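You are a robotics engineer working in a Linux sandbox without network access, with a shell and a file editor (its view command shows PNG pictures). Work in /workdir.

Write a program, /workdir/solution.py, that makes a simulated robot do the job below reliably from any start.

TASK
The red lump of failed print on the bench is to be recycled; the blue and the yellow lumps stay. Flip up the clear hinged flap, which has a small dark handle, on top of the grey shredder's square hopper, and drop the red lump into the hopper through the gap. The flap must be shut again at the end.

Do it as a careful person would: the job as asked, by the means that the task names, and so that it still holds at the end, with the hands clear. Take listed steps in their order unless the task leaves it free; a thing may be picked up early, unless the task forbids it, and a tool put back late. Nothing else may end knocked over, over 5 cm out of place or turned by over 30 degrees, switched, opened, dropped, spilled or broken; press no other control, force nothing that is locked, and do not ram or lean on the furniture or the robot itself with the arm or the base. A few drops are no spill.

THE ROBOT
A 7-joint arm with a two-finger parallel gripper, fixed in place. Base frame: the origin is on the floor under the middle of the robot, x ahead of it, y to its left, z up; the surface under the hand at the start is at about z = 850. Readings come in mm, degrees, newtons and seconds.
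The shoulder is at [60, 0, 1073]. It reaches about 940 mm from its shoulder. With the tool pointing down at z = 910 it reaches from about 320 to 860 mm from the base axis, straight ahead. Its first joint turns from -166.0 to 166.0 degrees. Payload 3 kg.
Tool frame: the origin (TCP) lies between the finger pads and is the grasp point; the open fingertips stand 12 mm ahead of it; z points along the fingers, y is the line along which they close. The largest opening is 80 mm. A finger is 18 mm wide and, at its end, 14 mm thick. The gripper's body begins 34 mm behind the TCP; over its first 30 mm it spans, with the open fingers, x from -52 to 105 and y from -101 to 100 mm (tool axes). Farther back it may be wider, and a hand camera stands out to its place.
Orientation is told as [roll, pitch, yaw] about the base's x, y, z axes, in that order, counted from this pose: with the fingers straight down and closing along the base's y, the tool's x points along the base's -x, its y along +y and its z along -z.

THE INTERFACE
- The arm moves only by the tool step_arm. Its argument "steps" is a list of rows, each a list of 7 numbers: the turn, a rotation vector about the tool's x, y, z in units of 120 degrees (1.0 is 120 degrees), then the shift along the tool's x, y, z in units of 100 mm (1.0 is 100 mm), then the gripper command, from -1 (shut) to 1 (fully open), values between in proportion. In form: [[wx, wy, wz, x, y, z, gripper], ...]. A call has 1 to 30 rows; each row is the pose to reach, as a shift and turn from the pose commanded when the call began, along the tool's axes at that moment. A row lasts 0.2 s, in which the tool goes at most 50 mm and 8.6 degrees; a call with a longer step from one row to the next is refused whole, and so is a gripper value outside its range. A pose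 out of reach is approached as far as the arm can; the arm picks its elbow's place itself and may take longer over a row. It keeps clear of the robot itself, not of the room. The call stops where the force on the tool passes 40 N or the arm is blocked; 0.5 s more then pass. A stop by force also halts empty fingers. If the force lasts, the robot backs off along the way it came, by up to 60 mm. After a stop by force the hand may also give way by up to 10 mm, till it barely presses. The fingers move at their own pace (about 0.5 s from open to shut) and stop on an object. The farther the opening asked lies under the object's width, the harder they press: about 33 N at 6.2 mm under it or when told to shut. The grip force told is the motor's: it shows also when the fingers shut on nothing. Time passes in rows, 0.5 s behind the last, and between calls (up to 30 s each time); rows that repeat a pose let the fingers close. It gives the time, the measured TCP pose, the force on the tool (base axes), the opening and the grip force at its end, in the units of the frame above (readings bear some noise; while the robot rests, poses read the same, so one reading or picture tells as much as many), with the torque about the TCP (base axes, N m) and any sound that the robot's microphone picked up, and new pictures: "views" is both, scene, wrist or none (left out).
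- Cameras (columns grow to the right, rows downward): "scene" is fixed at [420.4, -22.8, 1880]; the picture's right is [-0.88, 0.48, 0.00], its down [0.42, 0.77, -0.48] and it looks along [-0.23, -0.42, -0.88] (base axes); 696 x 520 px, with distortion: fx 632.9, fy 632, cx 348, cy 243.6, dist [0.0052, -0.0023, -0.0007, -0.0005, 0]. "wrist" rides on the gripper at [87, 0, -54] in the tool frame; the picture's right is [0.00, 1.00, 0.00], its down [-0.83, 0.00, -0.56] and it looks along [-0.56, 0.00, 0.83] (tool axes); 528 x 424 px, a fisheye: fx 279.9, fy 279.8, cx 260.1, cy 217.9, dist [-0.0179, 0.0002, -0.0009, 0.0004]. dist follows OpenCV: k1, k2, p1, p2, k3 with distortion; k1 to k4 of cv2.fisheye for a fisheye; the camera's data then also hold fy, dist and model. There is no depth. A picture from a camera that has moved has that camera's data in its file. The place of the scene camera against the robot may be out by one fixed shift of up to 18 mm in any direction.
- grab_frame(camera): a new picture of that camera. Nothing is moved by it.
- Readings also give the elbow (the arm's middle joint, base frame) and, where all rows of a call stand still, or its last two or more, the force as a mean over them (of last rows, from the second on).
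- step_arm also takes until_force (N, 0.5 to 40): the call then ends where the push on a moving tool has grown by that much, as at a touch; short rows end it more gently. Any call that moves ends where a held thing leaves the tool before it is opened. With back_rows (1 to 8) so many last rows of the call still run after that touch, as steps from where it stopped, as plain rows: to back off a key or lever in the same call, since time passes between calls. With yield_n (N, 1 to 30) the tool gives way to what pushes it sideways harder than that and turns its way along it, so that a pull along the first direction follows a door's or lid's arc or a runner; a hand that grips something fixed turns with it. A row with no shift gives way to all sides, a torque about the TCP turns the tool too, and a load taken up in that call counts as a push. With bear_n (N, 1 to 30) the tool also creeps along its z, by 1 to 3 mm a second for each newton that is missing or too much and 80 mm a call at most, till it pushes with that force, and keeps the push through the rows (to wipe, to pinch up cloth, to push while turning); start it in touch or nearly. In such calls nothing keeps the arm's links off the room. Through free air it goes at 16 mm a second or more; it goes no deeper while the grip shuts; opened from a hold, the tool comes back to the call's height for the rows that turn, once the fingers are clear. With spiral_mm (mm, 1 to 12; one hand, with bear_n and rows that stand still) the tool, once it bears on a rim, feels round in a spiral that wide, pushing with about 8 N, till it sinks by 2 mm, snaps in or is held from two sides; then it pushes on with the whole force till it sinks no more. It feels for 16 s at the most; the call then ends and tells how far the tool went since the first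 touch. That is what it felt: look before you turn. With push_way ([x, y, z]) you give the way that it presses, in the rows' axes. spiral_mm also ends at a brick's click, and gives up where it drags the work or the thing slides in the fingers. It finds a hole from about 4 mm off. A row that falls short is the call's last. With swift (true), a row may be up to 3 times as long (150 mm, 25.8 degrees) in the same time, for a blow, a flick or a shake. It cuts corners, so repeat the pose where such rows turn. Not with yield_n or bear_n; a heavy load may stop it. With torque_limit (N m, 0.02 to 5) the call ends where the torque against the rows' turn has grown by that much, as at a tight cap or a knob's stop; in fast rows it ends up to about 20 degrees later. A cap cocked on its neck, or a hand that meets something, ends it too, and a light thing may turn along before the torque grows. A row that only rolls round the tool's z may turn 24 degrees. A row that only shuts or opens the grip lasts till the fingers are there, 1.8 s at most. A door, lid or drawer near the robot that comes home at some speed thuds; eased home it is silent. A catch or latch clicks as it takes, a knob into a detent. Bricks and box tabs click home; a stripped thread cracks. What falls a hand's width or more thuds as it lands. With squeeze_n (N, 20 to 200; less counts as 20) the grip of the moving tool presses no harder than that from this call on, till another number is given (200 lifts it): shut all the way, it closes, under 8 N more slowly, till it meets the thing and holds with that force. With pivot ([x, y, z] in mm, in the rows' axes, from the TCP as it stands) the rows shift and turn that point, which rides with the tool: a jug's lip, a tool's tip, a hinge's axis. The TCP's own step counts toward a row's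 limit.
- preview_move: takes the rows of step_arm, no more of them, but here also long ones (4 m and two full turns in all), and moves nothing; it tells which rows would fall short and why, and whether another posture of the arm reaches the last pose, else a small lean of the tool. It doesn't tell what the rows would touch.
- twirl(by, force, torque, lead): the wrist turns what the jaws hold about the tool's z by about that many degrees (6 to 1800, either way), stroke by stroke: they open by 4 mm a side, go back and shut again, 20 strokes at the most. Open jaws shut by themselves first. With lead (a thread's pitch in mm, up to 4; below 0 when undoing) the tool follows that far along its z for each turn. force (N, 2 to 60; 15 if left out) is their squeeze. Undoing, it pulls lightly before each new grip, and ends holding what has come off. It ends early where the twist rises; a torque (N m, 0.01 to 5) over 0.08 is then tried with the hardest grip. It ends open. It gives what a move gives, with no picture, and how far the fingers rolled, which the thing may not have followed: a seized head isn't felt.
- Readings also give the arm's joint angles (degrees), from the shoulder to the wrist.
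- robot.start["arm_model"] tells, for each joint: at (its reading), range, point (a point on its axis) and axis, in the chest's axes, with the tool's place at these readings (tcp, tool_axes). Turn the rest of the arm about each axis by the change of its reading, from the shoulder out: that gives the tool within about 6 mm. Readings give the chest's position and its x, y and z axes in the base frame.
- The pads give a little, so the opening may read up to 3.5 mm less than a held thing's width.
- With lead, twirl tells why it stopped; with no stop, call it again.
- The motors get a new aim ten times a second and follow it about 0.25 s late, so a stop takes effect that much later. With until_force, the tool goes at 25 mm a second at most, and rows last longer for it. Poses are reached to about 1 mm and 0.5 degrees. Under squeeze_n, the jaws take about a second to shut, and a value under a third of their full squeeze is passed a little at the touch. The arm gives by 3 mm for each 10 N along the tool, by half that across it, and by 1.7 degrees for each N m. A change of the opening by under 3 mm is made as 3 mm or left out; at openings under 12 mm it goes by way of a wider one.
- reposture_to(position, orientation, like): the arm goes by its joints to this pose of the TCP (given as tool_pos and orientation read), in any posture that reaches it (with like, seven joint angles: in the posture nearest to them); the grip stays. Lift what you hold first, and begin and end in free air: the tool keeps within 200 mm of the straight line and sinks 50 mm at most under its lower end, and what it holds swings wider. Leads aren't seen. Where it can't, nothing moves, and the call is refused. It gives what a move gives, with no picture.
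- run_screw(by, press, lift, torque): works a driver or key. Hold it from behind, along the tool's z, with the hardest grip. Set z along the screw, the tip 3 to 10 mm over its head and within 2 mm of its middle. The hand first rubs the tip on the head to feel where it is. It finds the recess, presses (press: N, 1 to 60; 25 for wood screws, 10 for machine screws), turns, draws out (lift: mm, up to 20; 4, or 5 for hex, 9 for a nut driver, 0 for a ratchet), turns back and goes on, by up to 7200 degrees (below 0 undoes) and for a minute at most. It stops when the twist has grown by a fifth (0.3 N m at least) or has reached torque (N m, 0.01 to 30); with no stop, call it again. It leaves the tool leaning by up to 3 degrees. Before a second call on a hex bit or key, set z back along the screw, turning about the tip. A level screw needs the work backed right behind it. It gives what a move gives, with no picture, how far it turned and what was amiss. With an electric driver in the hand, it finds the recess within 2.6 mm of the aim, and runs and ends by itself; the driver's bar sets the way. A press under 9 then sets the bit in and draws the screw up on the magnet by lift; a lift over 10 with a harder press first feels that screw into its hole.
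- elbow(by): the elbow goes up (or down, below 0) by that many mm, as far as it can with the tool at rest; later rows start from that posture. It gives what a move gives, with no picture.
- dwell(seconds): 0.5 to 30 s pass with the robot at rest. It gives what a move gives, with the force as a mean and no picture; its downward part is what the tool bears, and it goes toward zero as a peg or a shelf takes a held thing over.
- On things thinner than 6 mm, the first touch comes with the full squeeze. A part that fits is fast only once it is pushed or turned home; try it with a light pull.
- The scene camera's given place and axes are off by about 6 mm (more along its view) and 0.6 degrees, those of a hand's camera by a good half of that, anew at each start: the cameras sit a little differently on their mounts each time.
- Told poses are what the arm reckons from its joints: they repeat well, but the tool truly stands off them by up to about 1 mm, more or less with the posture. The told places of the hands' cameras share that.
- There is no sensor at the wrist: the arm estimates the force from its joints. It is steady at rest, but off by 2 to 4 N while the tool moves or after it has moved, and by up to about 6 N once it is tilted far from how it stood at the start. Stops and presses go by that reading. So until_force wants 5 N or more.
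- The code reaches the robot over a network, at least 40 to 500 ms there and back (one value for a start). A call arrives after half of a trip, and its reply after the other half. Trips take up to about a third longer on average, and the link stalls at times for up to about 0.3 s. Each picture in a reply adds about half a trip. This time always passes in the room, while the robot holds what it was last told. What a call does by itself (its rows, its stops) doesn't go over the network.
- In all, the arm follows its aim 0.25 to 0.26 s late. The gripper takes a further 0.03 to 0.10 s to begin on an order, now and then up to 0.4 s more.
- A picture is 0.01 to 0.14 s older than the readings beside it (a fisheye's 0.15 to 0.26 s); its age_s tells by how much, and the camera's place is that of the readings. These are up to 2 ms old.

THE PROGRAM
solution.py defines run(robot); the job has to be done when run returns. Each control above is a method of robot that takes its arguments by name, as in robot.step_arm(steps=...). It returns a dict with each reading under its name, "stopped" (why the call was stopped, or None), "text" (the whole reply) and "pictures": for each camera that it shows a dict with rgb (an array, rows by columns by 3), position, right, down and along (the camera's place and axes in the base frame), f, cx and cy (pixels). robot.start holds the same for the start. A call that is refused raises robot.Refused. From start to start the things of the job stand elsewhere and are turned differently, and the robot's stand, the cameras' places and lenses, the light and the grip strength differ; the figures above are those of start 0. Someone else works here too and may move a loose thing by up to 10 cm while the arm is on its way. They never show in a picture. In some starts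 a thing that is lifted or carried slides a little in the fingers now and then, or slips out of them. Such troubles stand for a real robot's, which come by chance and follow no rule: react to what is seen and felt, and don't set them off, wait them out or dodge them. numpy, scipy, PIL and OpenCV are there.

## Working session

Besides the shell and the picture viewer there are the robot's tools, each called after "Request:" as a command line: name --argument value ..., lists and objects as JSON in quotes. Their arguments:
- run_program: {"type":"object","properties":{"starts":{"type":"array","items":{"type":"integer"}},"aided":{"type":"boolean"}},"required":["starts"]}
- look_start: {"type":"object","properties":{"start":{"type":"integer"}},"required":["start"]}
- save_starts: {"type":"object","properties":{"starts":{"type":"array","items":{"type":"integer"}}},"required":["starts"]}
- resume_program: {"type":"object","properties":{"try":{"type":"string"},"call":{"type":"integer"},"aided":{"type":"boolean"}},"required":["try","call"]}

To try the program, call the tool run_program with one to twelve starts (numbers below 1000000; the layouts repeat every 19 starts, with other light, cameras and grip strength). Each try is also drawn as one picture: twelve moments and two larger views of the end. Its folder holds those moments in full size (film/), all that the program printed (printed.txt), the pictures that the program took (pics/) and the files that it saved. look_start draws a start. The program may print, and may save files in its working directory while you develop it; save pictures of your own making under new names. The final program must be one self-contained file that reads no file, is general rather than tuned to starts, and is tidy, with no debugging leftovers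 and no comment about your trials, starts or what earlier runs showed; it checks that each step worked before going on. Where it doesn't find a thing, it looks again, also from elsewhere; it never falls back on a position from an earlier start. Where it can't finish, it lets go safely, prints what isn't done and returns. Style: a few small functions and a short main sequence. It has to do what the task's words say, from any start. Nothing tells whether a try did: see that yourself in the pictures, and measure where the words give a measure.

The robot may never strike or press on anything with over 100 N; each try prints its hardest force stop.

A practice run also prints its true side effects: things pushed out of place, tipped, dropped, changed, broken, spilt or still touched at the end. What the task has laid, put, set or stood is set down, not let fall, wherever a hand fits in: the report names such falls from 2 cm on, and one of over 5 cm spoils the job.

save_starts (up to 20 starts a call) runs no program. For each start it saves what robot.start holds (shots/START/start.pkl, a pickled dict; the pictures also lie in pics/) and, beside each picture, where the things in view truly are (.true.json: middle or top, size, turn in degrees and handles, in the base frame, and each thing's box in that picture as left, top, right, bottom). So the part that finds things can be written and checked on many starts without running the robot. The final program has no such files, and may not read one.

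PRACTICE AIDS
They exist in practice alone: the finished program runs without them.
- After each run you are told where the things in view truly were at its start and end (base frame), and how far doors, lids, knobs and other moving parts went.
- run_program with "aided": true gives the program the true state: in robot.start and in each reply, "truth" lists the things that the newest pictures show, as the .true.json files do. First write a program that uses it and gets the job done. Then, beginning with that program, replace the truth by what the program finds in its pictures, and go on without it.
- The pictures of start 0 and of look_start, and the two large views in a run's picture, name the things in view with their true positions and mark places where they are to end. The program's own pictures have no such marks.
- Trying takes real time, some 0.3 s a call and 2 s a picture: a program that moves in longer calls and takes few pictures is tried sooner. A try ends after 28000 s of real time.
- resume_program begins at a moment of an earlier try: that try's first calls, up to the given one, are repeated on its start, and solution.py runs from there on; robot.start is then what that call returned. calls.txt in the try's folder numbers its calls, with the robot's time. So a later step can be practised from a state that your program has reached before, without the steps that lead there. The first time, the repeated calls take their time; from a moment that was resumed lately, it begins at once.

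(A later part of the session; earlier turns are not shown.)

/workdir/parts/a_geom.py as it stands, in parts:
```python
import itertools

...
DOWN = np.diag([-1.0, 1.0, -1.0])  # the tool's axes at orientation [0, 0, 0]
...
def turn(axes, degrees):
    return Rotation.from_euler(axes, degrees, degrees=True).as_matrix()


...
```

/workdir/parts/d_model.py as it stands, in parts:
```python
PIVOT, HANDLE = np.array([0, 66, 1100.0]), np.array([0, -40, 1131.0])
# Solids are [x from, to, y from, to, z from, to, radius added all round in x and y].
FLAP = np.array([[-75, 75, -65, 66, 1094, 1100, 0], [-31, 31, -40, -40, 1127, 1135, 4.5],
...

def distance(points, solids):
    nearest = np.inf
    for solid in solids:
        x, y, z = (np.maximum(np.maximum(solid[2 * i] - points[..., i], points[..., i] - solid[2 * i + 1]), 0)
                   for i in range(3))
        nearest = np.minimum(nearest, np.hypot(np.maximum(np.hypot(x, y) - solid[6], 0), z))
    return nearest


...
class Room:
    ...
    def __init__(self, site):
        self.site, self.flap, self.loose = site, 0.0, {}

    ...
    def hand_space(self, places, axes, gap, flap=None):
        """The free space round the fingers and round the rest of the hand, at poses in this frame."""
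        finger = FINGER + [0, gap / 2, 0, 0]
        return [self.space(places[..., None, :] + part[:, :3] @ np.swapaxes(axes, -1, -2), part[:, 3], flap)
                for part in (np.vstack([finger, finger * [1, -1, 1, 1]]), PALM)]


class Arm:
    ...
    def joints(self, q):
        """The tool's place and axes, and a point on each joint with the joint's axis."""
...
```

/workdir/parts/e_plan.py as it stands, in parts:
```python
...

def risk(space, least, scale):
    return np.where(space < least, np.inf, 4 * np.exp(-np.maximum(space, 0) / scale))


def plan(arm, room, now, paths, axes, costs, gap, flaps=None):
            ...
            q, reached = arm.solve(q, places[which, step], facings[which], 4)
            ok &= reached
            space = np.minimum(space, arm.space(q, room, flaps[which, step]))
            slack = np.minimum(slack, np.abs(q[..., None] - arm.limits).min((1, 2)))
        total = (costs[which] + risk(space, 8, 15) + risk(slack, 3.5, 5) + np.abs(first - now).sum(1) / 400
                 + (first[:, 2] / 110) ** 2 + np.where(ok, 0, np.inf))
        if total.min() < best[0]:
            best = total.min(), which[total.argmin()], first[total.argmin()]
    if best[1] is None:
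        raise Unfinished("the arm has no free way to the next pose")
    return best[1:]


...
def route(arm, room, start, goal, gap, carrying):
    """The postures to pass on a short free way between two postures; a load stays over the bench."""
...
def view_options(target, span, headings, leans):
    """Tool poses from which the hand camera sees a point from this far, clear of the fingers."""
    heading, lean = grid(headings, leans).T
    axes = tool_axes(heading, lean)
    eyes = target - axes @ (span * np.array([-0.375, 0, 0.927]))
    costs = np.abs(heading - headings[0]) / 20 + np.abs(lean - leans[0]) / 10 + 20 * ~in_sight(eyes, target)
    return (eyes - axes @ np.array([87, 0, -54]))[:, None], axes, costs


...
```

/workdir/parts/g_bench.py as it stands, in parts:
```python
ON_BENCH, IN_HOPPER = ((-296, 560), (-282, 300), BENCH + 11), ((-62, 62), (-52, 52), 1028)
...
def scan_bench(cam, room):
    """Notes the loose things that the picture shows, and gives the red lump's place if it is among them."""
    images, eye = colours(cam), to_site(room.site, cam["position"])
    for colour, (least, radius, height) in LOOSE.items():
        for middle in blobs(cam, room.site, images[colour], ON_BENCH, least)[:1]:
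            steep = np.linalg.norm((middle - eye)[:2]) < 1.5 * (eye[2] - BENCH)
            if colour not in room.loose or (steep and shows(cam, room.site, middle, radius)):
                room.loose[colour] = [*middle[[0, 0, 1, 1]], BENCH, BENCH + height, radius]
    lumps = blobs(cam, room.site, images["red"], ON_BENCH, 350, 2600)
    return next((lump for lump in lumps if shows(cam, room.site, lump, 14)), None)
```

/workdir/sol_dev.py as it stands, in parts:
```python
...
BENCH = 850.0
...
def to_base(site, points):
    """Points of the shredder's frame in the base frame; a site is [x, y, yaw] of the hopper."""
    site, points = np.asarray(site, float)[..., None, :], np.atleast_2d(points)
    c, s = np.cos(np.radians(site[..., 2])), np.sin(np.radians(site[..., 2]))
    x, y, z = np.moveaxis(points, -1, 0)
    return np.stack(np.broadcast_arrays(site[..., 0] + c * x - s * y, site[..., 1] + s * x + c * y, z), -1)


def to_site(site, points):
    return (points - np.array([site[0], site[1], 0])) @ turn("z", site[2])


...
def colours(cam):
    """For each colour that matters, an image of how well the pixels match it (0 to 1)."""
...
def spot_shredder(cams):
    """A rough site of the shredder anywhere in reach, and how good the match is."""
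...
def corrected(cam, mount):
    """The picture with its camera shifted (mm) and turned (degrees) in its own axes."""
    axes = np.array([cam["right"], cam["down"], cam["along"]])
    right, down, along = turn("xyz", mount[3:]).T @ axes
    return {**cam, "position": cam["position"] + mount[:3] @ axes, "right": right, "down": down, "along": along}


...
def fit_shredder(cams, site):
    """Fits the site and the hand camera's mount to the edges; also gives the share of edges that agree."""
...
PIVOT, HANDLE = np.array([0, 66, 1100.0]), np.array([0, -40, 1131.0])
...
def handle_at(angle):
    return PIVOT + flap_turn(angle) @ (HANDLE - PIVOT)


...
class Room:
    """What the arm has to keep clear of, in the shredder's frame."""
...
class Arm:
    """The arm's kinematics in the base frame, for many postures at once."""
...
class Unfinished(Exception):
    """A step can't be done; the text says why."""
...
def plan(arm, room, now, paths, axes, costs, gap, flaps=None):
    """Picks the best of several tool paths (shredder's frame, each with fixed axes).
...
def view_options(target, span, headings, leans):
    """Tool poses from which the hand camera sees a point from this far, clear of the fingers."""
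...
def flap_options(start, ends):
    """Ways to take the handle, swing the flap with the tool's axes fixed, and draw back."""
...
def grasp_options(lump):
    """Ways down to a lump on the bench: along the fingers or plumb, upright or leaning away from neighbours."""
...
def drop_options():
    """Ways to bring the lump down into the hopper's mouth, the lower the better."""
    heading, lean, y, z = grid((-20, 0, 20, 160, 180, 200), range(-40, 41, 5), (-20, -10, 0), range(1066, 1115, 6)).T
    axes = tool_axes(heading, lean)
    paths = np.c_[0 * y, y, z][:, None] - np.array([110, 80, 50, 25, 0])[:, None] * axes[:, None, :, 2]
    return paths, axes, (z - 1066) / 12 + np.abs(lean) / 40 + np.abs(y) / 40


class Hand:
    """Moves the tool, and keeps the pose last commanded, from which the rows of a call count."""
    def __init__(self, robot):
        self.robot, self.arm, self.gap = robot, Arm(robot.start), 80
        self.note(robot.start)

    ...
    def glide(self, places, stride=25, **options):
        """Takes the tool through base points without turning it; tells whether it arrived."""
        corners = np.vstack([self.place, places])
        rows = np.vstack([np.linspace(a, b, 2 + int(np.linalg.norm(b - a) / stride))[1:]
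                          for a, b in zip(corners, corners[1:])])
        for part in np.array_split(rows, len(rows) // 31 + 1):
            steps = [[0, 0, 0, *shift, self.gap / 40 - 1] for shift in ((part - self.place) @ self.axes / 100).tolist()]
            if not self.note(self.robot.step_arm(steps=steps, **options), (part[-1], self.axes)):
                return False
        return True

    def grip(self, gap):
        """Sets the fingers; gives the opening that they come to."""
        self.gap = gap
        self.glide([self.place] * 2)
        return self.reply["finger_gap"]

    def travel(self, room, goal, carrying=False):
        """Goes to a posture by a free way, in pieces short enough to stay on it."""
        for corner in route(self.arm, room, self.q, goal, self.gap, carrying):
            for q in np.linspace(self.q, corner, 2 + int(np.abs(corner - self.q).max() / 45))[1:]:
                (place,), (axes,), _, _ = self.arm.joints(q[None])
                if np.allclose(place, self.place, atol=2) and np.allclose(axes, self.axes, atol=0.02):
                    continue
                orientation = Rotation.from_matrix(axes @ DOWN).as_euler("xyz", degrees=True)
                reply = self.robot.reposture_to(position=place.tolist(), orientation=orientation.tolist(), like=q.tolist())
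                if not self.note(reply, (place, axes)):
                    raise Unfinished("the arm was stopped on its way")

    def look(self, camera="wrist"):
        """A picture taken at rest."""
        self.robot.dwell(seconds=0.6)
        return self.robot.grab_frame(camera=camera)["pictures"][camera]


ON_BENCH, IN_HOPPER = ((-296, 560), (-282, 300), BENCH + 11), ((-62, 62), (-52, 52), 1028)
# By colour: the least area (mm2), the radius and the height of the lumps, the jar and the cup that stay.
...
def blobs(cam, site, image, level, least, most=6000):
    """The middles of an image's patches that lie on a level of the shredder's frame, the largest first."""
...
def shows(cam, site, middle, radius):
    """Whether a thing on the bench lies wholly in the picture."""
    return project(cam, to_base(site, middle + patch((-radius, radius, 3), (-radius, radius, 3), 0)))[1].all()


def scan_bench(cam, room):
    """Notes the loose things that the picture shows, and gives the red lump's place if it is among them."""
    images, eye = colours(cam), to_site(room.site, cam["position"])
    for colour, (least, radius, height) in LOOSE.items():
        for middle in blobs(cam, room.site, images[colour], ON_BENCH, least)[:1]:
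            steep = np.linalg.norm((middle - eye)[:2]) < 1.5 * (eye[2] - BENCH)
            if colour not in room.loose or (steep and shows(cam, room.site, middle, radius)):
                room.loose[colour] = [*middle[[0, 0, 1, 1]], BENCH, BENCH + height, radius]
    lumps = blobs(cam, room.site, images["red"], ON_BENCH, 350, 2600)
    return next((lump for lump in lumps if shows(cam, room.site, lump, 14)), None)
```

```bash
cd /workdir && python3 - <<'EOF'
s=open('parts/g_bench.py').read()
s=s.replace("((-296, 560), (-282, 300), BENCH + 11)","((-286, 560), (-272, 300), BENCH + 9)")
s=s.replace('''            steep = np.linalg.norm((middle - eye)[:2]) < 1.5 * (eye[2] - BENCH)
            if colour not in room.loose or (steep and shows(cam, room.site, middle, radius)):
''','''            steep = np.linalg.norm((middle - eye)[:2]) < 2 * (eye[2] - BENCH)
            if steep and middle[0] > radius - 300 and (colour not in room.loose or shows(cam, room.site, middle, radius)):
''')
open('parts/g_bench.py','w').write(s)

s=open('parts/f_hand.py').read()
s=s.replace("self.robot, self.arm, self.gap = robot, Arm(robot.start), 80","self.robot, self.arm, self.gap, self.mount = robot, Arm(robot.start), 80, np.zeros(6)")
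s=s.replace('''        return self.robot.grab_frame(camera=camera)["pictures"][camera]''','''        return corrected(self.robot.grab_frame(camera="wrist")["pictures"]["wrist"], self.mount)''').replace('def look(self, camera="wrist")','def look(self)')
s=s.replace('''                    raise Unfinished("the arm was stopped on its way")
''','''                    return False
        return True

    def ready(self, room, options, gap):
        """Goes to the start of the best of these tool paths with the fingers set; gives that option."""
        paths, axes, costs, *flaps = options
        best, posture = plan(self.arm, room, self.q, paths, axes, costs, gap, *flaps)
        if self.gap and self.gap != gap:
            self.grip(gap)
        if not self.travel(room, posture):
            raise Unfinished("the arm was stopped on its way")
        return [part[best] for part in options]
''')
s=s.replace("def travel(self, room, goal, carrying=False):","def travel(self, room, goal):").replace("self.gap, carrying):","self.reply[\"finger_gap\"], self.gap == 0):")
open('parts/f_hand.py','w').write(s)
EOF
cat > parts/h_job.py <<'EOF'


def look_at(hand, room, target, span, headings, leans):
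    hand.ready(room, view_options(np.array(target, float), span, headings, leans), 80)
    return hand.look()


def survey(hand, site):
    """Measures the shredder from three sides; gives the room and the red lump's place, or None if it isn't there."""
    cams = [look_at(hand, Room(site), (-20, -56, 1040), span, headings, (8, 18, 28))
            for span, headings in ((290, (-50, -40, -30)), (290, (50, 40, 30)), (340, (0, -15, 15)))]
    site, mount, share = fit_shredder(cams, site)
    log("fit", site, mount, share)
    room, hand.mount = Room(site), mount
    lumps = [scan_bench(corrected(cam, mount), room) for cam in cams]
    return room, next((lump for lump in lumps[::-1] if lump is not None), None)


def swing_flap(hand, room, ends):
    path, axes, _, flaps = hand.ready(room, flap_options(room.flap, ends), 22)
    log("flap", flaps[-1])
    if not hand.glide(to_base(room.site, path[2]), until_force=10):
        raise Unfinished("blocked at the handle")
    if not 6 < hand.grip(0) < 13:
        raise Unfinished("no handle")
    offset = path[2] - handle_at(room.flap)
    end = flaps[-1]
    hand.glide(to_base(room.site, handle_at(np.linspace(room.flap, max(end, 4), 25)[1:]) + offset))
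    if end == 0:
        hand.glide(to_base(room.site, handle_at(np.linspace(4, -4, 5)[1:]) + offset), until_force=8)
    _, y, z = to_site(room.site, hand.at) - offset - PIVOT
    room.flap = np.degrees(np.arctan2(z, -y) - np.arctan2(HANDLE[2] - PIVOT[2], PIVOT[1] - HANDLE[1]))
    log("flap now", room.flap)
    hand.grip(22)
    hand.glide(to_base(room.site, path[-1]))


def pick_up(hand, room, lump):
    for _ in range(4):
        path, axes, _ = hand.ready(room, grasp_options(lump[:2]), 54)
        seen = scan_bench(hand.look(), room)
        log("lump", lump, seen, "axes z", axes[:, 2], room.loose)
        if seen is None:
            return False
        if np.linalg.norm(seen - lump) < 8:
            break
        lump = seen
    path = to_base(room.site, path)
    hand.glide(path[2])
    if hand.glide(path[-1], until_force=8):
        hand.grip(0)
    hand.glide(path[0])
    return hand.gap == 0 and hand.reply["finger_gap"] > 20


def drop(hand, room):
    path, axes, _ = hand.ready(room, drop_options(), 48)
    log("drop", path[-1], axes[:, 2])
    path = to_base(room.site, path)
    hand.glide(path[2])
    hand.glide(path[-1], until_force=8)
    hand.grip(48)
    hand.glide(path[0])


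def in_hopper(hand, room):
    cam = look_at(hand, room, (0, 0, 1028), 270, (0, 30, -30, 60, -60, 90, -90), (-10, -20, 0))
    return blobs(cam, room.site, colours(cam)["red"], IN_HOPPER, 150)


def run(robot):
    hand = Hand(robot)
    site, score = spot_shredder(list(robot.start["pictures"].values()))
    room, lump = survey(hand, site)
    swing_flap(hand, room, np.arange(88, 54, -3))
    if pick_up(hand, room, lump):
        drop(hand, room)
    log("hopper", in_hopper(hand, room))
    swing_flap(hand, room, [0])
    look_at(hand, room, (-20, -56, 1040), 340, (0, -15, 15), (8, 18, 28))
EOF
cat > dev_tail.py <<'EOF'


import pickle as _pickle
np.set_printoptions(suppress=True, precision=1, linewidth=200)
_lines, _calls = [], []
def log(*a):
    _lines.append(" ".join(str(x) for x in a))
class _Spy:
    def __init__(self, robot):
        self._r, self.start, self.Refused = robot, robot.start, robot.Refused
    def __getattr__(self, name):
        def call(**kw):
            try:
                r = getattr(self._r, name)(**kw)
            except self.Refused as e:
                log("  REFUSED", name, e); raise
            _calls.append((name, kw, r))
            if name in ("step_arm", "reposture_to"):
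                lid = [t["now"] for t in r.get("truth", []) if t["name"] == "shredder lid"]
                extra = [l for l in r["text"].split("\n") if l.split(":")[0] not in ("t", "tool_pos", "orientation", "ft_force", "torque", "finger_gap", "grasp_force", "joint angles", "elbow", "chest position", "chest axes")]
                log("  ", len(_calls), name[:4], r["t"], r["tool_pos"], "F", r["ft_force"], "gap", r["finger_gap"], r["grasp_force"], r["stopped"] or "", lid or "", extra or "")
            return r
        return call
_run = run
def run(robot):
    try:
        _run(_Spy(robot))
    finally:
        open("log.txt", "w").write("\n".join(_lines) + "\n")
        _pickle.dump(_calls, open("calls.pkl", "wb"))
EOF
cat > build.sh <<'EOF'
#!/bin/sh
cd /workdir
cat parts/[a-h]_*.py > sol_dev.py
if [ "$1" = final ]; then grep -v '^ *log(' sol_dev.py > solution.py; else cat sol_dev.py dev_tail.py > solution.py; fi
python3 -m py_compile solution.py
EOF
chmod +x build.sh; ./build.sh
```

```text
(no output)
```

Request:
run_program --starts '[2]' --aided true

```text
start 2: the program ran to its end; ended at 110 s after 62 calls; force stops 0; side effects: none; picture: runs/010_start2/film.png
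truly, at the start (base frame, mm): failed print middle [243.0, 208.0, 863.0], turned 106.0 degrees; shredder hopper top [450.0, 300.0, 1015.0], turned -90.0 degrees; shredder lid middle [446.0, 300.0, 1101.0], turned to -0.0 degrees (shut 0.0, open 100.0); front shredder rotor middle [424.0, 300.0, 995.0], turned to 0.0 degrees (shut 0.0, open 360.0); rear shredder rotor middle [476.0, 300.0, 995.0], turned to 0.0 degrees (shut 0.0, open 360.0)
truly, at the end (base frame, mm): failed print middle [450.0, 321.0, 1025.0], turned -176.0 degrees; shredder lid middle [446.0, 300.0, 1104.0], turned to 2.6 degrees (shut 0.0, open 100.0); plastic shredder power switch middle [365.0, 422.0, 975.0], turned to 7.0 degrees (shut -7.0, open 7.0); rear shredder rotor middle [476.0, 300.0, 995.0], turned to 0.0 degrees (shut 0.0, open 360.0); plastic shredder run button middle [367.0, 472.0, 980.0], slid to -0.0 (shut 0.0, open 3.0); failed print middle [300.0, 308.0, 863.0], turned 50.0 degrees; flake cup middle [450.0, 300.0, 891.0], turned -90.0 degrees; failed print middle [240.0, 358.0, 863.0], turned 100.0 degrees
truly, parts that move: shredder lid turns from 0 (shut) to 100 (open) degrees: -0 at the start, -0 to 82 on the way, 2.6 at the end; front shredder rotor turns from 0 (shut) to 360 (open) degrees: 0 at the start, 0 to 0 on the way, -0 at the end; rear shredder rotor turns from 0 (shut) to 360 (open) degrees: 0 at the start, 0 to 0 on the way, 0 at the end; plastic shredder power switch turns from -7 (shut) to 7 (open) degrees: 7 at the start, 7 to 7 on the way, 7 at the end; plastic shredder run button slides from 0 (shut) to 3 (open) mm: -0 at the start, -0 to -0 on the way, -0 at the end
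```

```bash
cd /workdir && cut -c1-260 runs/010_start2/log.txt
```

```text
   1 repo 2.1 [385.4, 226.8, 1300.2] F [0.0, 0.1, 0.5] gap 80.2 0.0  [-0.0] 
   2 repo 4.1 [353.8, 354.2, 1249.1] F [-0.6, -0.4, -1.4] gap 80.2 0.1  [-0.0] 
   5 repo 7.7 [354.7, 327.1, 1251.0] F [-0.5, 1.3, -2.4] gap 80.2 0.1  [-0.0] 
   6 repo 9.5 [355.0, 300.5, 1252.0] F [-1.4, 1.3, -1.1] gap 80.2 0.0  [-0.0] 
   7 repo 11.3 [353.7, 274.5, 1249.8] F [-1.7, -0.1, 0.4] gap 80.2 0.0  [-0.0] 
   10 repo 14.7 [333.5, 294.3, 1272.2] F [0.4, 1.2, -1.9] gap 80.2 0.0  [-0.0] 
   11 repo 16.3 [310.8, 313.6, 1292.7] F [-1.6, -0.8, 0.1] gap 80.2 0.1  [-0.0] 
fit [450.1 299.4 270. ] [-0.9 -3.6 -9.2 -0.2  0.1  0.1] 0.9649122807017544
   14 step 21.6 [310.8, 313.5, 1292.9] F [-1.6, -1.3, -0.2] gap 22.4 0.3  [-0.0] ['mean force: [-1.65, -1.26, -0.18]', "joints allow a turn about the tool's z of: [80.0, -310.0]"]
   15 repo 23.5 [348.0, 312.8, 1258.3] F [-0.5, 0.2, -1.0] gap 22.4 0.0  [-0.0] 
   16 repo 25.2 [383.0, 308.4, 1221.0] F [-0.2, 1.2, -0.7] gap 22.4 0.0  [-0.0] 
   17 repo 26.9 [414.8, 299.5, 1181.1] F [0.3, 0.3, -0.3] gap 22.4 0.0  [-0.0] 
flap 82.0
   18 step 29.5 [410.2, 299.3, 1133.0] F [0.5, 0.9, 0.1] gap 22.4 0.1  [-0.0] ["joints allow a turn about the tool's z of: [180.0, -160.0]"]
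   19 step 30.9 [410.3, 299.4, 1133.1] F [0.6, -0.1, -1.4] gap 9.5 35.9  [-0.0] ['mean force: [0.44, 0.16, -1.01]', "joints allow a turn about the tool's z of: [180.0, -160.0]"]
   20 step 36.4 [531.5, 299.4, 1212.4] F [-2.4, -0.3, 1.9] gap 9.5 36.0  [81.9] ["joints allow a turn about the tool's z of: [170.0, -150.0]"]
flap now 81.53948079627433
   21 step 37.8 [532.3, 299.3, 1211.6] F [-0.5, 0.5, -1.0] gap 22.4 0.0  [82.0] ['mean force: [-0.91, 0.4, -0.37]', "joints allow a turn about the tool's z of: [170.0, -150.0]"]
   22 step 38.9 [536.2, 299.6, 1258.7] F [0.4, 0.1, -2.4] gap 22.4 0.0  [82.0] ["joints allow a turn about the tool's z of: [170.0, -150.0]"]
   23 step 41.6 [536.1, 299.4, 1259.2] F [1.5, -0.4, -2.3] gap 54.3 0.1  [82.0] ['mean force: [1.47, -0.34, -2.32]', "joints allow a turn about the tool's z of: [170.0, -150.0]"]
   24 repo 44.0 [290.3, 299.1, 1299.9] F [-0.6, 1.6, -1.8] gap 54.3 0.1  [82.0] 
   25 repo 45.9 [229.7, 256.9, 1030.0] F [1.2, 0.1, 0.2] gap 54.3 0.0  [82.0] 
   26 repo 47.2 [253.2, 257.1, 953.1] F [-0.2, -0.6, -1.2] gap 54.3 0.2  [82.0] 
lump [  91.6 -206.1  859. ] [  91.5 -207.1  859. ] axes z [ 0.5 -0.1 -0.9] {'blue': [np.float64(-8.231404958677672), np.float64(-8.231404958677672), np.float64(-150.22314049586777), np.float64(-150.22314049586777), 850.0, 880.0, 19], 'yellow': [np.float64(-57.
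   29 step 50.1 [248.3, 232.2, 910.5] F [0.3, -1.0, -0.2] gap 54.3 0.0  [82.0] ["joints allow a turn about the tool's z of: [130.0, -190.0]"]
   30 step 52.9 [243.7, 207.2, 866.9] F [-1.2, 0.6, -0.7] gap 54.3 0.0  [82.0] ["joints allow a turn about the tool's z of: [130.0, -190.0]"]
   31 step 54.7 [243.8, 207.5, 867.2] F [-1.3, 0.4, -0.7] gap 33.4 35.7  [82.0] ['mean force: [-1.26, 0.47, -0.74]', "joints allow a turn about the tool's z of: [130.0, -190.0]"]
   32 step 56.5 [251.9, 257.0, 954.4] F [-0.6, -0.5, 0.0] gap 33.4 36.0  [82.0] ["joints allow a turn about the tool's z of: [140.0, -190.0]"]
   33 repo 59.0 [229.8, 256.5, 954.7] F [-0.8, -0.9, -0.6] gap 33.4 35.3  [82.0] 
   34 repo 60.7 [270.6, 292.9, 1060.6] F [-1.7, 0.5, -0.2] gap 33.4 35.9  [82.0] 
   35 repo 62.5 [290.0, 299.0, 1184.6] F [-1.0, 0.0, -2.2] gap 33.4 35.7  [82.0] 
   36 repo 64.7 [421.1, 299.5, 1184.2] F [-0.8, -0.1, -1.2] gap 33.4 35.7  [82.0] 
drop [   0.    0. 1078.] [ 0.   0.3 -1. ]
   37 step 66.8 [437.2, 299.1, 1126.2] F [-1.1, -0.1, -2.7] gap 33.4 35.7  [82.0] ["joints allow a turn about the tool's z of: [80.0, -290.0]"]
   38 step 69.5 [449.6, 299.1, 1078.2] F [-1.3, -0.6, -1.4] gap 33.4 35.6  [82.0] ["joints allow a turn about the tool's z of: [110.0, -290.0]"]
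   39 step 70.9 [449.6, 299.2, 1078.4] F [-1.2, -0.6, -1.3] gap 48.3 0.0  [82.0] ['mean force: [-1.18, -0.57, -1.23]', "joints allow a turn about the tool's z of: [110.0, -290.0]"]
   40 step 72.8 [421.5, 299.5, 1184.2] F [-0.4, -0.9, -2.1] gap 48.3 0.1  [82.0] ["joints allow a turn about the tool's z of: [80.0, -290.0]"]
   41 step 74.2 [421.7, 299.3, 1184.1] F [-0.5, -0.8, -2.4] gap 80.2 0.0  [82.0] ['mean force: [-0.43, -0.79, -2.29]', "joints allow a turn about the tool's z of: [80.0, -290.0]"]
   42 repo 75.7 [420.9, 299.4, 1300.1] F [-0.1, -0.5, -2.1] gap 80.2 0.1  [82.0] 
   43 repo 77.2 [470.3, 299.5, 1224.6] F [-0.2, -0.6, 0.2] gap 80.2 0.1  [82.0] 
hopper [array([ -27.3,    2.3, 1028. ])]
   46 step 80.7 [470.5, 299.6, 1224.2] F [-0.4, 0.5, -2.0] gap 22.0 0.0  [82.0] ['mean force: [-0.01, 0.5, -1.27]', "joints allow a turn about the tool's z of: [80.0, -240.0]"]
   47 repo 82.2 [470.0, 299.8, 1299.9] F [-0.6, 0.0, 0.1] gap 22.0 0.1  [82.0] 
   48 repo 83.9 [492.6, 300.2, 1286.7] F [0.4, 1.0, -0.8] gap 22.0 0.0  [82.0] 
   49 repo 85.5 [514.7, 300.1, 1273.4] F [1.7, 0.6, -1.5] gap 22.0 0.1  [82.0] 
   50 repo 87.2 [535.3, 299.2, 1259.2] F [-0.3, 1.2, -1.2] gap 22.0 0.0  [82.0] 
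flap 0.0
   51 step 89.9 [531.3, 298.9, 1211.6] F [-0.7, 1.1, -1.4] gap 22.0 0.1  [82.0] ["joints allow a turn about the tool's z of: [170.0, -150.0]"]
   52 step 91.2 [531.3, 298.9, 1211.7] F [-0.6, 0.3, -0.8] gap 9.5 36.3  [81.8] ['mean force: [-0.63, 0.56, -0.9]', "joints allow a turn about the tool's z of: [170.0, -150.0]"]
   53 step 96.8 [412.7, 299.1, 1140.7] F [1.5, -2.8, -0.9] gap 9.5 35.8  [4.6] ["joints allow a turn about the tool's z of: [180.0, -160.0]"]
   54 step 98.3 [411.2, 299.0, 1136.9] F [3.2, -1.1, -1.7] gap 9.5 35.9 stopped in row 4: the force on the tool changed by as much as was asked; the commanded pose now lies on the row's line, as far along as the tool got [2.4] ["joints allow a turn about the t
flap now 2.0722886700699186
   55 step 99.6 [410.3, 299.3, 1136.0] F [0.0, 0.1, -2.7] gap 22.4 0.1  [2.6] ['mean force: [0.83, -0.23, -2.3]', "joints allow a turn about the tool's z of: [180.0, -160.0]"]
   56 step 100.8 [413.8, 299.7, 1180.3] F [-0.6, 1.3, -2.3] gap 22.4 0.0  [2.6] ["joints allow a turn about the tool's z of: [180.0, -160.0]"]
   57 step 102.4 [413.8, 299.7, 1180.1] F [-0.7, 1.2, -2.1] gap 80.2 0.0  [2.6] ['mean force: [-0.7, 1.26, -2.13]', "joints allow a turn about the tool's z of: [180.0, -160.0]"]
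   58 repo 104.2 [384.1, 310.4, 1220.5] F [1.2, -0.3, 0.0] gap 80.2 0.0  [2.6] 
   59 repo 106.0 [352.4, 316.8, 1257.5] F [0.6, 0.5, -1.2] gap 80.2 0.1  [2.6] 
   60 repo 107.7 [317.1, 319.5, 1293.4] F [-0.3, -0.3, -1.7] gap 80.2 0.1  [2.6] 
```

View /workdir/runs/010_start2/film.png

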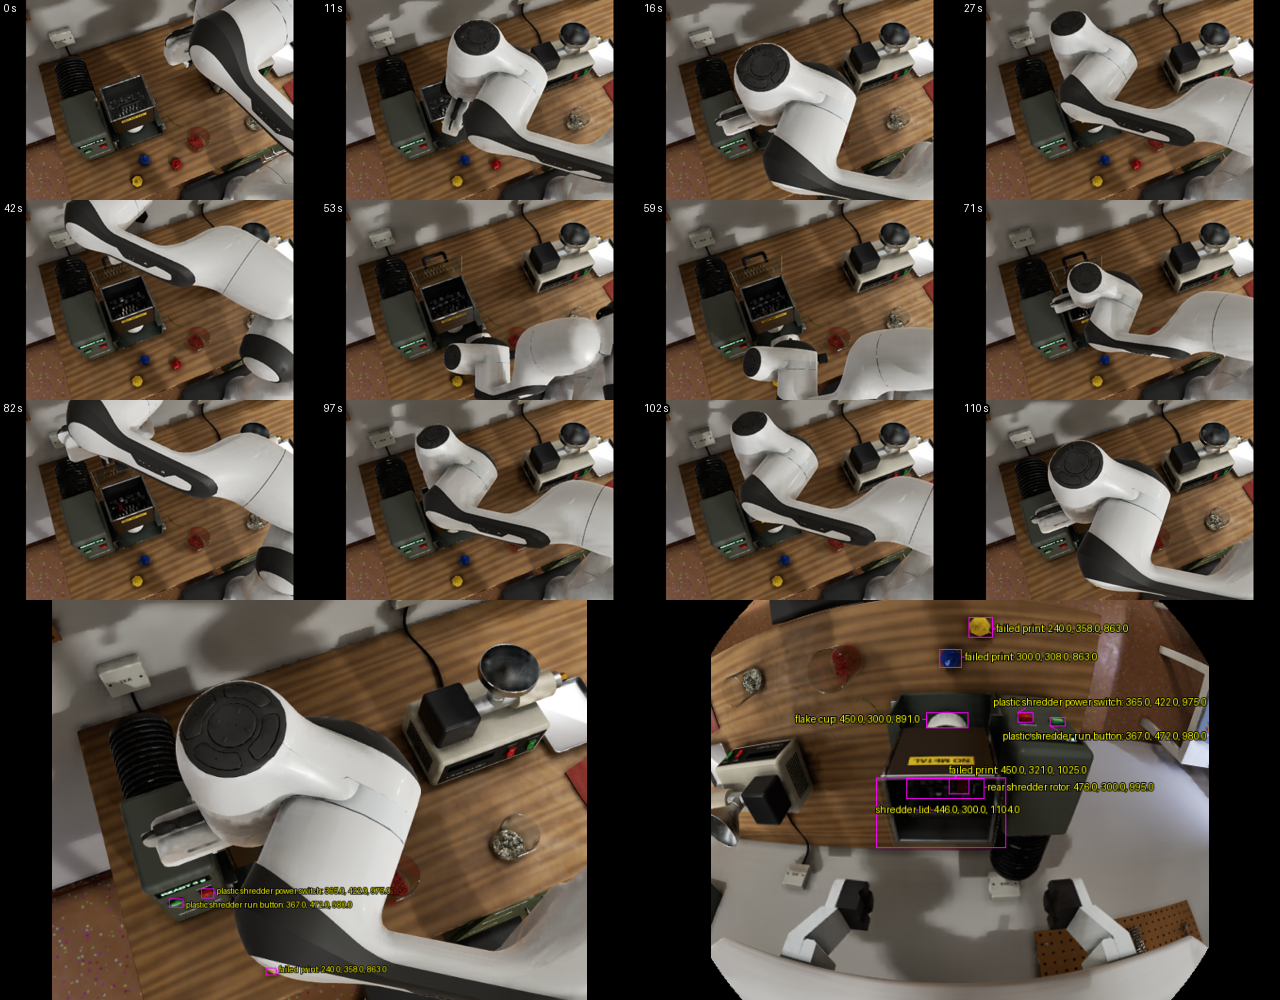

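```bash
cd /workdir && cat > parts/f_hand.py <<'EOF'


class Hand:
    """Moves the tool, and keeps the pose last commanded, from which the rows of a call count."""

    def __init__(self, robot):
        self.robot, self.arm, self.gap, self.mount = robot, Arm(robot.start), 80, np.zeros(6)
        self.note(robot.start)

    def note(self, reply, aim=None):
        """Takes in a reply; tells whether the tool came to the pose aimed at."""
        self.q, self.at, self.force = (np.array(reply[name], float) for name in ("joint angles", "tool_pos", "ft_force"))
        self.opening = reply["finger_gap"]
        arrived = aim is not None and not reply["stopped"]
        self.place, self.axes = aim if arrived else (self.at, turn("xyz", reply["orientation"]) @ DOWN)
        return arrived

    def holds(self, widths):
        return self.gap == 0 and widths[0] < self.opening < widths[1]

    def glide(self, places, **options):
        """Takes the tool through base points without turning it; tells whether it arrived."""
        corners = np.vstack([self.place, places])
        rows = np.vstack([np.linspace(a, b, 2 + int(np.linalg.norm(b - a) / 25))[1:] for a, b in zip(corners, corners[1:])])
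        steps = [[0, 0, 0, *shift, self.gap / 40 - 1] for shift in ((rows - self.place) @ self.axes / 100).tolist()]
        return self.note(self.robot.step_arm(steps=steps, **options), (rows[-1], self.axes))

    def grip(self, gap):
        self.gap = gap
        self.glide([self.place] * 2)

    def travel(self, room, goal):
        """Goes to a posture by a free way, in pieces short enough to stay on it."""
        loaded = self.holds(LUMP_WIDTH)
        for corner in route(self.arm, room, self.q, goal, self.opening, loaded):
            for q in np.linspace(self.q, corner, 2 + int(np.abs(corner - self.q).max() / 45))[1:]:
                (place,), (axes,), _, _ = self.arm.joints(q[None])
                if np.allclose(place, self.place, atol=0.5) and np.allclose(axes, self.axes, atol=0.01):
                    continue
                angles = Rotation.from_matrix(axes @ DOWN).as_euler("xyz", degrees=True)
                reply = self.robot.reposture_to(position=place.tolist(), orientation=angles.tolist(), like=q.tolist())
                arrived = self.note(reply, (place, axes))
                need(self.holds(LUMP_WIDTH) or not loaded, "the lump slipped out of the fingers")
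                need(arrived, "the arm was stopped on its way")

    def ready(self, room, options, gap):
        """Goes to the start of the best of these tool paths and gives that option; empty fingers are set to the gap."""
        paths, axes, costs, *flaps = options
        best, posture = plan(self.arm, room, self.q, paths, axes, costs, gap, *flaps)
        if gap != self.gap and not self.holds(LUMP_WIDTH):
            self.grip(gap)
        self.travel(room, posture)
        return [part[best] for part in options]

    def look(self):
        """A picture from the hand camera, taken at rest."""
        self.robot.dwell(seconds=0.6)
        return corrected(self.robot.grab_frame(camera="wrist")["pictures"]["wrist"], self.mount)
EOF
python3 - <<'EOF'
s=open('parts/e_plan.py').read()
s=s.replace('''def risk(''','''def need(condition, problem):
    if not condition:
        raise Unfinished(problem)


def risk(''',1)
s=s.replace('''    if best[1] is None:
        raise Unfinished("the arm has no free way to the next pose")
''','''    need(best[1] is not None, "the hand has no room or no reach there")
''')
open('parts/e_plan.py','w').write(s)
s=open('parts/d_model.py').read()
s=s.replace("# Solids are","HANDLE_WIDTH, LUMP_WIDTH = (6, 13), (20, 44)  # the openings at which the fingers hold them\n# Solids are")
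s=s.replace('''def distance(''','''def angle_of(handle):
    y, z = np.array([handle - PIVOT, HANDLE - PIVOT]).T[1:]
    return -np.diff(np.degrees(np.arctan2(z, -y)))[0]


def distance(''',1)
s=s.replace("self.site, self.flap, self.loose = site, 0.0, {}","self.site, self.flap, self.lump, self.loose = site, 0.0, None, {}")
open('parts/d_model.py','w').write(s)
s=open('parts/g_bench.py').read()
s=s.replace('''"""Notes the loose things that the picture shows, and gives the red lump's place if it is among them."""''','''"""Notes the loose things that the picture shows; tells whether the red lump is among them."""''')
s=s.replace('''    lumps = blobs(cam, room.site, images["red"], ON_BENCH, 350, 2600)
    return next((lump for lump in lumps if shows(cam, room.site, lump, 14)), None)
''','''    for lump in blobs(cam, room.site, images["red"], ON_BENCH, 350, 2600):
        if shows(cam, room.site, lump, 14):
            room.lump = lump
            return True
    return False
''')
open('parts/g_bench.py','w').write(s)
EOF
cat > parts/h_job.py <<'EOF'


# Views are the point looked at, the distance, and the tool's headings and leans, the preferred ones first.
SHREDDER_VIEWS = [((-20, -56, 1040), span, headings, (8, 18, 28))
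                  for span, headings in ((290, (-50, -40, -30)), (290, (50, 40, 30)), (340, (0, -15, 15)))]
BENCH_VIEWS = [((x, y, BENCH + 15), 400, (0, 30, -30, 60, -60, 90, -90), (0, -10, 10, 20, 30))
               for x, y in ((0, -170), (-220, -100), (250, -170), (200, 40), (-250, 60))]
HOPPER_VIEW = (0, 0, 1028), 270, (0, 30, -30, 60, -60, 90, -90), (-10, -20, 0)


def look_at(hand, room, view):
    hand.ready(room, view_options(*view), 80)
    return hand.look()


def look_round(hand):
    """Pictures of the surroundings, taken with the arm drawn in."""
    for bearing in np.linspace(-100, 100, 5) * (-1 if hand.q[0] > 0 else 1):
        hand.travel(Room(np.array([0, 9000, 0])), np.array([bearing, -40, 0, 100, 0, 115, 45]))
        yield hand.look()
    yield hand.robot.grab_frame(camera="scene")["pictures"]["scene"]


def find_shredder(hand, room, cams):
    """Spots the shredder in the pictures so far and measures it from three sides."""
    site, match = spot_shredder(cams)
    log("spot", site, match)
    if match < 0.68:
        cams += look_round(hand)
        site, match = spot_shredder(cams)
    need(match > 0.62, "it is in none of the pictures")
    views = [look_at(hand, Room(site), view) for view in SHREDDER_VIEWS]
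    cams += views
    site, mount, share = fit_shredder(views, site)
    log("fit", site, mount, share)
    need(share > 0.75, "its edges don't match the pictures")
    room.site, hand.mount = site, mount
    for cam in views:
        scan_bench(corrected(cam, mount), room)


@contextmanager
def by_the_handle(hand, room, ends):
    """Takes the handle in a way that reaches one of these angles, and lets go afterwards.

    Gives that angle and a function that swings the flap through angles.
    """
    path, axes, _, flaps = hand.ready(room, flap_options(room.flap, ends), 22)
    offset = path[2] - handle_at(room.flap)

    def swing(angles):
        arrived = hand.glide(to_base(room.site, handle_at(angles) + offset))
        room.flap = angle_of(to_site(room.site, hand.at) - offset)
        log("flap", room.flap)
        need(hand.holds(HANDLE_WIDTH), "the handle slipped out of the fingers")
        need(arrived, "the flap is stuck")
    try:
        need(hand.glide(to_base(room.site, path[2]), until_force=10), "the way to the handle is blocked")
        hand.grip(0)
        need(hand.holds(HANDLE_WIDTH), "the fingers missed the handle")
        yield flaps[-1], swing
    finally:
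        hand.grip(22)
        hand.glide(hand.place - 50 * hand.axes[:, 2])


def open_flap(hand, room):
    with by_the_handle(hand, room, np.arange(88, 54, -3)) as (end, swing):
        swing(np.linspace(room.flap, end, 25)[1:])


def shut_flap(hand, room):
    """Eases the flap down and presses it on the rim."""
    with by_the_handle(hand, room, [0]) as (_, swing):
        free = hand.force[2]
        swing(np.r_[np.linspace(room.flap, 4, 22)[1:], 2, 1, 0])
        for angle in np.arange(-1.5, -6, -1):
            swing([angle] * 2)
            if hand.force[2] - free > 8 and room.flap < 1:
                room.flap = 0.0
                return
        raise Unfinished("the flap doesn't come to rest on the rim")


def find_lump(hand, room):
    """Looks over the bench from one place after another; tells whether the red lump lies there."""
    for view in BENCH_VIEWS:
        with suppress(Unfinished):
            if scan_bench(look_at(hand, room, view), room):
                return True
    return False


def hover_over_lump(hand, room):
    """Comes over the red lump, following it if it has been moved; gives the way down to it."""
    for _ in range(5):
        need(room.lump is not None or find_lump(hand, room), "the red lump is nowhere on the bench")
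        aim, room.lump = room.lump, None
        path, axes, _ = hand.ready(room, grasp_options(aim[:2]), 54)
        seen = scan_bench(hand.look(), room)
        log("lump", aim, room.lump, "axes", axes[:, 0], axes[:, 2], np.min(room.hand_space(path, axes, 54), 1), {c: np.array(b[1:3]) for c, b in room.loose.items()})
        if seen and np.linalg.norm(room.lump - aim) < 4 and np.min(room.hand_space(path, axes, 54)) > 0:
            return to_base(room.site, path)
    raise Unfinished("the red lump doesn't stay in sight")


def pick_up(hand, room):
    path = hover_over_lump(hand, room)
    if hand.glide(path[2]) and hand.glide(path[-1], until_force=10):
        hand.grip(0)
    if not hand.holds(LUMP_WIDTH):
        hand.grip(54)
    hand.glide(path[0])
    need(hand.holds(LUMP_WIDTH), "the fingers didn't get the lump")


def let_go(hand, room, options):
    """Lowers the lump along the best of these ways and opens the fingers at its end."""
    path = to_base(room.site, hand.ready(room, options, 48)[0])
    down = hand.glide(path[2]) and hand.glide(path[-1], until_force=10)
    if down or np.linalg.norm(hand.at - path[-1]) < 15:
        hand.grip(48)
    hand.glide(path[0])
    need(not hand.holds(LUMP_WIDTH), "the way down is blocked")


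def in_hopper(hand, room):
    cam = look_at(hand, room, HOPPER_VIEW)
    log("hopper", blobs(cam, room.site, colours(cam)["red"], IN_HOPPER, 150))
    return bool(blobs(cam, room.site, colours(cam)["red"], IN_HOPPER, 150))


def feed_lump(hand, room):
    """Brings the red lump into the hopper, from the fingers or from wherever it lies by now."""
    if not hand.holds(LUMP_WIDTH):
        if room.lump is None and in_hopper(hand, room):
            return
        pick_up(hand, room)
    let_go(hand, room, drop_options())
    need(in_hopper(hand, room), "the red lump isn't seen in the hopper")


def put_back(hand, room):
    let_go(hand, room, grasp_options(room.lump[:2]))


def stand_clear(hand, room):
    hand.ready(room, view_options(*SHREDDER_VIEWS[-1]), 80)


def run(robot):
    hand, room = Hand(robot), Room(None)

    def attempt(what, step, *more, tries=3):
        for _ in range(tries):
            try:
                step(hand, room, *more)
                return True
            except (Unfinished, robot.Refused) as problem:
                reason = problem
                log("RETRY", what, problem)
        print(f"Not done: {what} ({reason}).")
        return False

    if not attempt("finding the shredder, and so the whole job", find_shredder, list(robot.start["pictures"].values())):
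        return
    if attempt("opening the flap and feeding in the red lump", open_flap):
        attempt("dropping the red lump into the hopper", feed_lump, tries=7)
    if hand.holds(LUMP_WIDTH):
        attempt("putting the red lump back", put_back)
    if room.flap and not hand.holds(LUMP_WIDTH):
        attempt("shutting the flap", shut_flap)
    attempt("drawing the hand clear", stand_clear)
EOF
sed -i 's/^import itertools$/import itertools\nfrom contextlib import contextmanager, suppress/' parts/a_geom.py
python3 - <<'EOF'
s=open('/workdir/parts/e_plan.py').read()
s=s.replace("eyes = target - axes","target = np.array(target, float)\n    eyes = target - axes")
open('/workdir/parts/e_plan.py','w').write(s)
s=open('/workdir/dev_tail.py').read()
s=s.replace('"chest axes")]','"chest axes", "mean force", "joints allow a turn about the tool\'s z of")]').replace('r["stopped"] or ""','(r["stopped"] or "")[:90]')
open('/workdir/dev_tail.py','w').write(s)
EOF
./build.sh
```

```text
(no output)
```

Request:
run_program --starts '[0,3,5,12,15]' --aided true

```text
start 0: the program ran to its end; ended at 107 s after 64 calls; force stops 0; side effects: none; picture: runs/011_start0/film.png
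truly, at the start (base frame, mm): failed print middle [511.0, -287.0, 863.0], turned 126.0 degrees; shredder hopper top [250.0, -450.0, 1015.0], turned 180.0 degrees; shredder lid middle [250.0, -446.0, 1101.0], turned to -0.0 degrees (shut 0.0, open 100.0); front shredder rotor middle [250.0, -424.0, 995.0], turned to 0.0 degrees (shut 0.0, open 360.0); rear shredder rotor middle [250.0, -476.0, 995.0], turned to 0.0 degrees (shut 0.0, open 360.0)
truly, at the end (base frame, mm): failed print middle [252.0, -486.0, 1032.0], turned 28.0 degrees; shredder lid middle [250.0, -446.0, 1101.0], turned to -0.0 degrees (shut 0.0, open 100.0); front shredder rotor middle [250.0, -424.0, 995.0], turned to 0.0 degrees (shut 0.0, open 360.0); plastic shredder power switch middle [372.0, -365.0, 975.0], turned to 7.0 degrees (shut -7.0, open 7.0); rear shredder rotor middle [250.0, -476.0, 995.0], turned to -0.0 degrees (shut 0.0, open 360.0); plastic shredder run button middle [422.0, -367.0, 980.0], slid to -0.0 (shut 0.0, open 3.0); flake cup middle [250.0, -450.0, 891.0], turned 180.0 degrees
truly, parts that move: shredder lid turns from 0 (shut) to 100 (open) degrees: -0 at the start, -0 to 82 on the way, -0 at the end; front shredder rotor turns from 0 (shut) to 360 (open) degrees: 0 at the start, 0 to 0 on the way, 0 at the end; rear shredder rotor turns from 0 (shut) to 360 (open) degrees: 0 at the start, 0 to 0 on the way, -0 at the end; plastic shredder power switch turns from -7 (shut) to 7 (open) degrees: 7 at the start, 7 to 7 on the way, 7 at the end; plastic shredder run button slides from 0 (shut) to 3 (open) mm: -0 at the start, -0 to -0 on the way, -0 at the end

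start 3: the program ran to its end; ended at 207 s after 138 calls; force stops 0; side effects: none; picture: runs/011_start3/film.png
truly, at the start (base frame, mm): failed print middle [632.0, 404.0, 863.0], turned 61.0 degrees; shredder hopper top [350.0, 600.0, 1015.0], turned 0.0 degrees
truly, at the end (base frame, mm): failed print middle [632.0, 404.0, 863.0], turned 61.0 degrees; shredder hopper top [350.0, 600.0, 1015.0], turned 0.0 degrees; shredder lid middle [350.0, 596.0, 1101.0], turned to -0.0 degrees (shut 0.0, open 100.0); front shredder rotor middle [350.0, 574.0, 995.0], turned to 0.0 degrees (shut 0.0, open 360.0); plastic shredder power switch middle [228.0, 515.0, 975.0], turned to 7.0 degrees (shut -7.0, open 7.0); rear shredder rotor middle [350.0, 626.0, 995.0], turned to 0.0 degrees (shut 0.0, open 360.0); plastic shredder run button middle [178.0, 517.0, 980.0], slid to -0.0 (shut 0.0, open 3.0); flake cup middle [350.0, 600.0, 891.0], turned 0.0 degrees; failed print middle [345.0, 450.0, 863.0], turned 140.0 degrees; failed print middle [295.0, 390.0, 863.0], turned -170.0 degrees
truly, parts that move: shredder lid turns from 0 (shut) to 100 (open) degrees: -0 at the start, -0 to 69.7 on the way, -0 at the end; front shredder rotor turns from 0 (shut) to 360 (open) degrees: 0 at the start, 0 to 0 on the way, 0 at the end; plastic shredder power switch turns from -7 (shut) to 7 (open) degrees: 7 at the start, 7 to 7 on the way, 7 at the end; plastic shredder run button slides from 0 (shut) to 3 (open) mm: -0 at the start, -0 to -0 on the way, -0 at the end; rear shredder rotor turns from 0 (shut) to 360 (open) degrees: 0 at the start, 0 to 0 on the way, 0 at the end; filament extruder heater switch turns from -7 (shut) to 7 (open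) degrees: -7 at the start, -7 to -7 on the way, -7 at the end; filament extruder auger switch turns from -7 (shut) to 7 (open) degrees: -7 at the start, -7 to -7 on the way, -7 at the end
Not done: dropping the red lump into the hopper (the hand has no room or no reach there).

start 5: the program ran to its end; ended at 112 s after 64 calls; force stops 1, the hardest at 40 N; side effects: none; picture: runs/011_start5/film.png
truly, at the start (base frame, mm): failed print middle [45.0, 727.0, 863.0], turned -107.0 degrees; shredder hopper top [177.0, 742.0, 1015.0], turned -45.0 degrees
truly, at the end (base frame, mm): failed print middle [45.0, 727.0, 863.0], turned -107.0 degrees; shredder lid middle [174.0, 739.0, 1101.0], turned to -0.0 degrees (shut 0.0, open 100.0); plastic shredder power switch middle [30.0, 768.0, 975.0], turned to 7.0 degrees (shut -7.0, open 7.0); rear shredder rotor middle [195.0, 761.0, 995.0], turned to 0.0 degrees (shut 0.0, open 360.0); plastic shredder run button middle [-4.0, 805.0, 980.0], slid to -0.0 (shut 0.0, open 3.0); flake cup middle [177.0, 742.0, 891.0], turned -45.0 degrees
truly, parts that move: plastic shredder power switch turns from -7 (shut) to 7 (open) degrees: 7 at the start, 7 to 7 on the way, 7 at the end; plastic shredder run button slides from 0 (shut) to 3 (open) mm: -0 at the start, -0 to -0 on the way, -0 at the end; shredder lid turns from 0 (shut) to 100 (open) degrees: -0 at the start, -0 to 64 on the way, -0 at the end; front shredder rotor turns from 0 (shut) to 360 (open) degrees: 0 at the start, 0 to 0 on the way, 0 at the end; rear shredder rotor turns from 0 (shut) to 360 (open) degrees: 0 at the start, 0 to 0 on the way, 0 at the end
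Not done: dropping the red lump into the hopper (the arm has no free way to the next pose).

start 12: the program ran to its end; ended at 103 s after 62 calls; force stops 0; side effects: none; picture: runs/011_start12/film.png
truly, at the start (base frame, mm): failed print middle [360.0, 579.0, 863.0], turned -48.0 degrees; shredder hopper top [601.0, 460.0, 1015.0], turned -45.0 degrees; shredder lid middle [598.0, 456.0, 1101.0], turned to -0.0 degrees (shut 0.0, open 100.0); plastic shredder power switch middle [454.0, 485.0, 975.0], turned to 7.0 degrees (shut -7.0, open 7.0); plastic shredder run button middle [421.0, 523.0, 980.0], slid to -0.0 (shut 0.0, open 3.0)
truly, at the end (base frame, mm): failed print middle [614.0, 450.0, 1025.0], turned -124.0 degrees; shredder hopper top [601.0, 460.0, 1015.0], turned -45.0 degrees; shredder lid middle [598.0, 456.0, 1101.0], turned to -0.0 degrees (shut 0.0, open 100.0); front shredder rotor middle [583.0, 441.0, 995.0], turned to -0.0 degrees (shut 0.0, open 360.0); plastic shredder power switch middle [454.0, 485.0, 975.0], turned to 7.0 degrees (shut -7.0, open 7.0); rear shredder rotor middle [619.0, 478.0, 995.0], turned to 0.0 degrees (shut 0.0, open 360.0); plastic shredder run button middle [421.0, 523.0, 980.0], slid to -0.0 (shut 0.0, open 3.0); flake cup middle [601.0, 460.0, 891.0], turned -45.0 degrees
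truly, parts that move: shredder lid turns from 0 (shut) to 100 (open) degrees: -0 at the start, -0 to 61.2 on the way, -0 at the end; plastic shredder power switch turns from -7 (shut) to 7 (open) degrees: 7 at the start, 7 to 7 on the way, 7 at the end; plastic shredder run button slides from 0 (shut) to 3 (open) mm: -0 at the start, -0 to -0 on the way, -0 at the end; front shredder rotor turns from 0 (shut) to 360 (open) degrees: 0 at the start, 0 to 0 on the way, -0 at the end; rear shredder rotor turns from 0 (shut) to 360 (open) degrees: 0 at the start, 0 to 0 on the way, 0 at the end

start 15: the program ran to its end; ended at 221 s after 135 calls; force stops 0; side effects: none; picture: runs/011_start15/film.png
truly, at the start (base frame, mm): failed print middle [444.0, -48.0, 863.0], turned 115.0 degrees; shredder hopper top [530.0, -106.0, 1015.0], turned -135.0 degrees; shredder lid middle [527.0, -103.0, 1101.0], turned to -0.0 degrees (shut 0.0, open 100.0); failed print middle [675.0, -312.0, 1463.0], turned -134.0 degrees; front shredder rotor middle [512.0, -88.0, 995.0], turned to 0.0 degrees (shut 0.0, open 360.0); rear shredder rotor middle [549.0, -124.0, 995.0], turned to 0.0 degrees (shut 0.0, open 360.0); plastic shredder power switch middle [556.0, 41.0, 975.0], turned to 7.0 degrees (shut -7.0, open 7.0); flake cup middle [530.0, -106.0, 891.0], turned -135.0 degrees
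truly, at the end (base frame, mm): failed print middle [444.0, -48.0, 863.0], turned 115.0 degrees; shredder hopper top [530.0, -106.0, 1015.0], turned -135.0 degrees; shredder lid middle [527.0, -103.0, 1104.0], turned to 2.6 degrees (shut 0.0, open 100.0); front shredder rotor middle [512.0, -88.0, 995.0], turned to 0.0 degrees (shut 0.0, open 360.0); plastic shredder power switch middle [556.0, 41.0, 975.0], turned to 7.0 degrees (shut -7.0, open 7.0); rear shredder rotor middle [549.0, -124.0, 995.0], turned to 0.0 degrees (shut 0.0, open 360.0); plastic shredder run button middle [593.0, 74.0, 980.0], slid to -0.0 (shut 0.0, open 3.0); failed print middle [675.0, -312.0, 1463.0], turned -134.0 degrees; flake cup middle [530.0, -106.0, 891.0], turned -135.0 degrees; failed print middle [477.0, 53.0, 863.0], turned 5.0 degrees
truly, parts that move: shredder lid turns from 0 (shut) to 100 (open) degrees: -0 at the start, -0 to 82.5 on the way, 2.6 at the end; front shredder rotor turns from 0 (shut) to 360 (open) degrees: 0 at the start, 0 to 0 on the way, 0 at the end; rear shredder rotor turns from 0 (shut) to 360 (open) degrees: 0 at the start, 0 to 0 on the way, 0 at the end; plastic shredder power switch turns from -7 (shut) to 7 (open) degrees: 7 at the start, 7 to 7 on the way, 7 at the end; plastic shredder run button slides from 0 (shut) to 3 (open) mm: -0 at the start, -0 to -0 on the way, -0 at the end
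Not done: dropping the red lump into the hopper (the hand has no room or no reach there).
```

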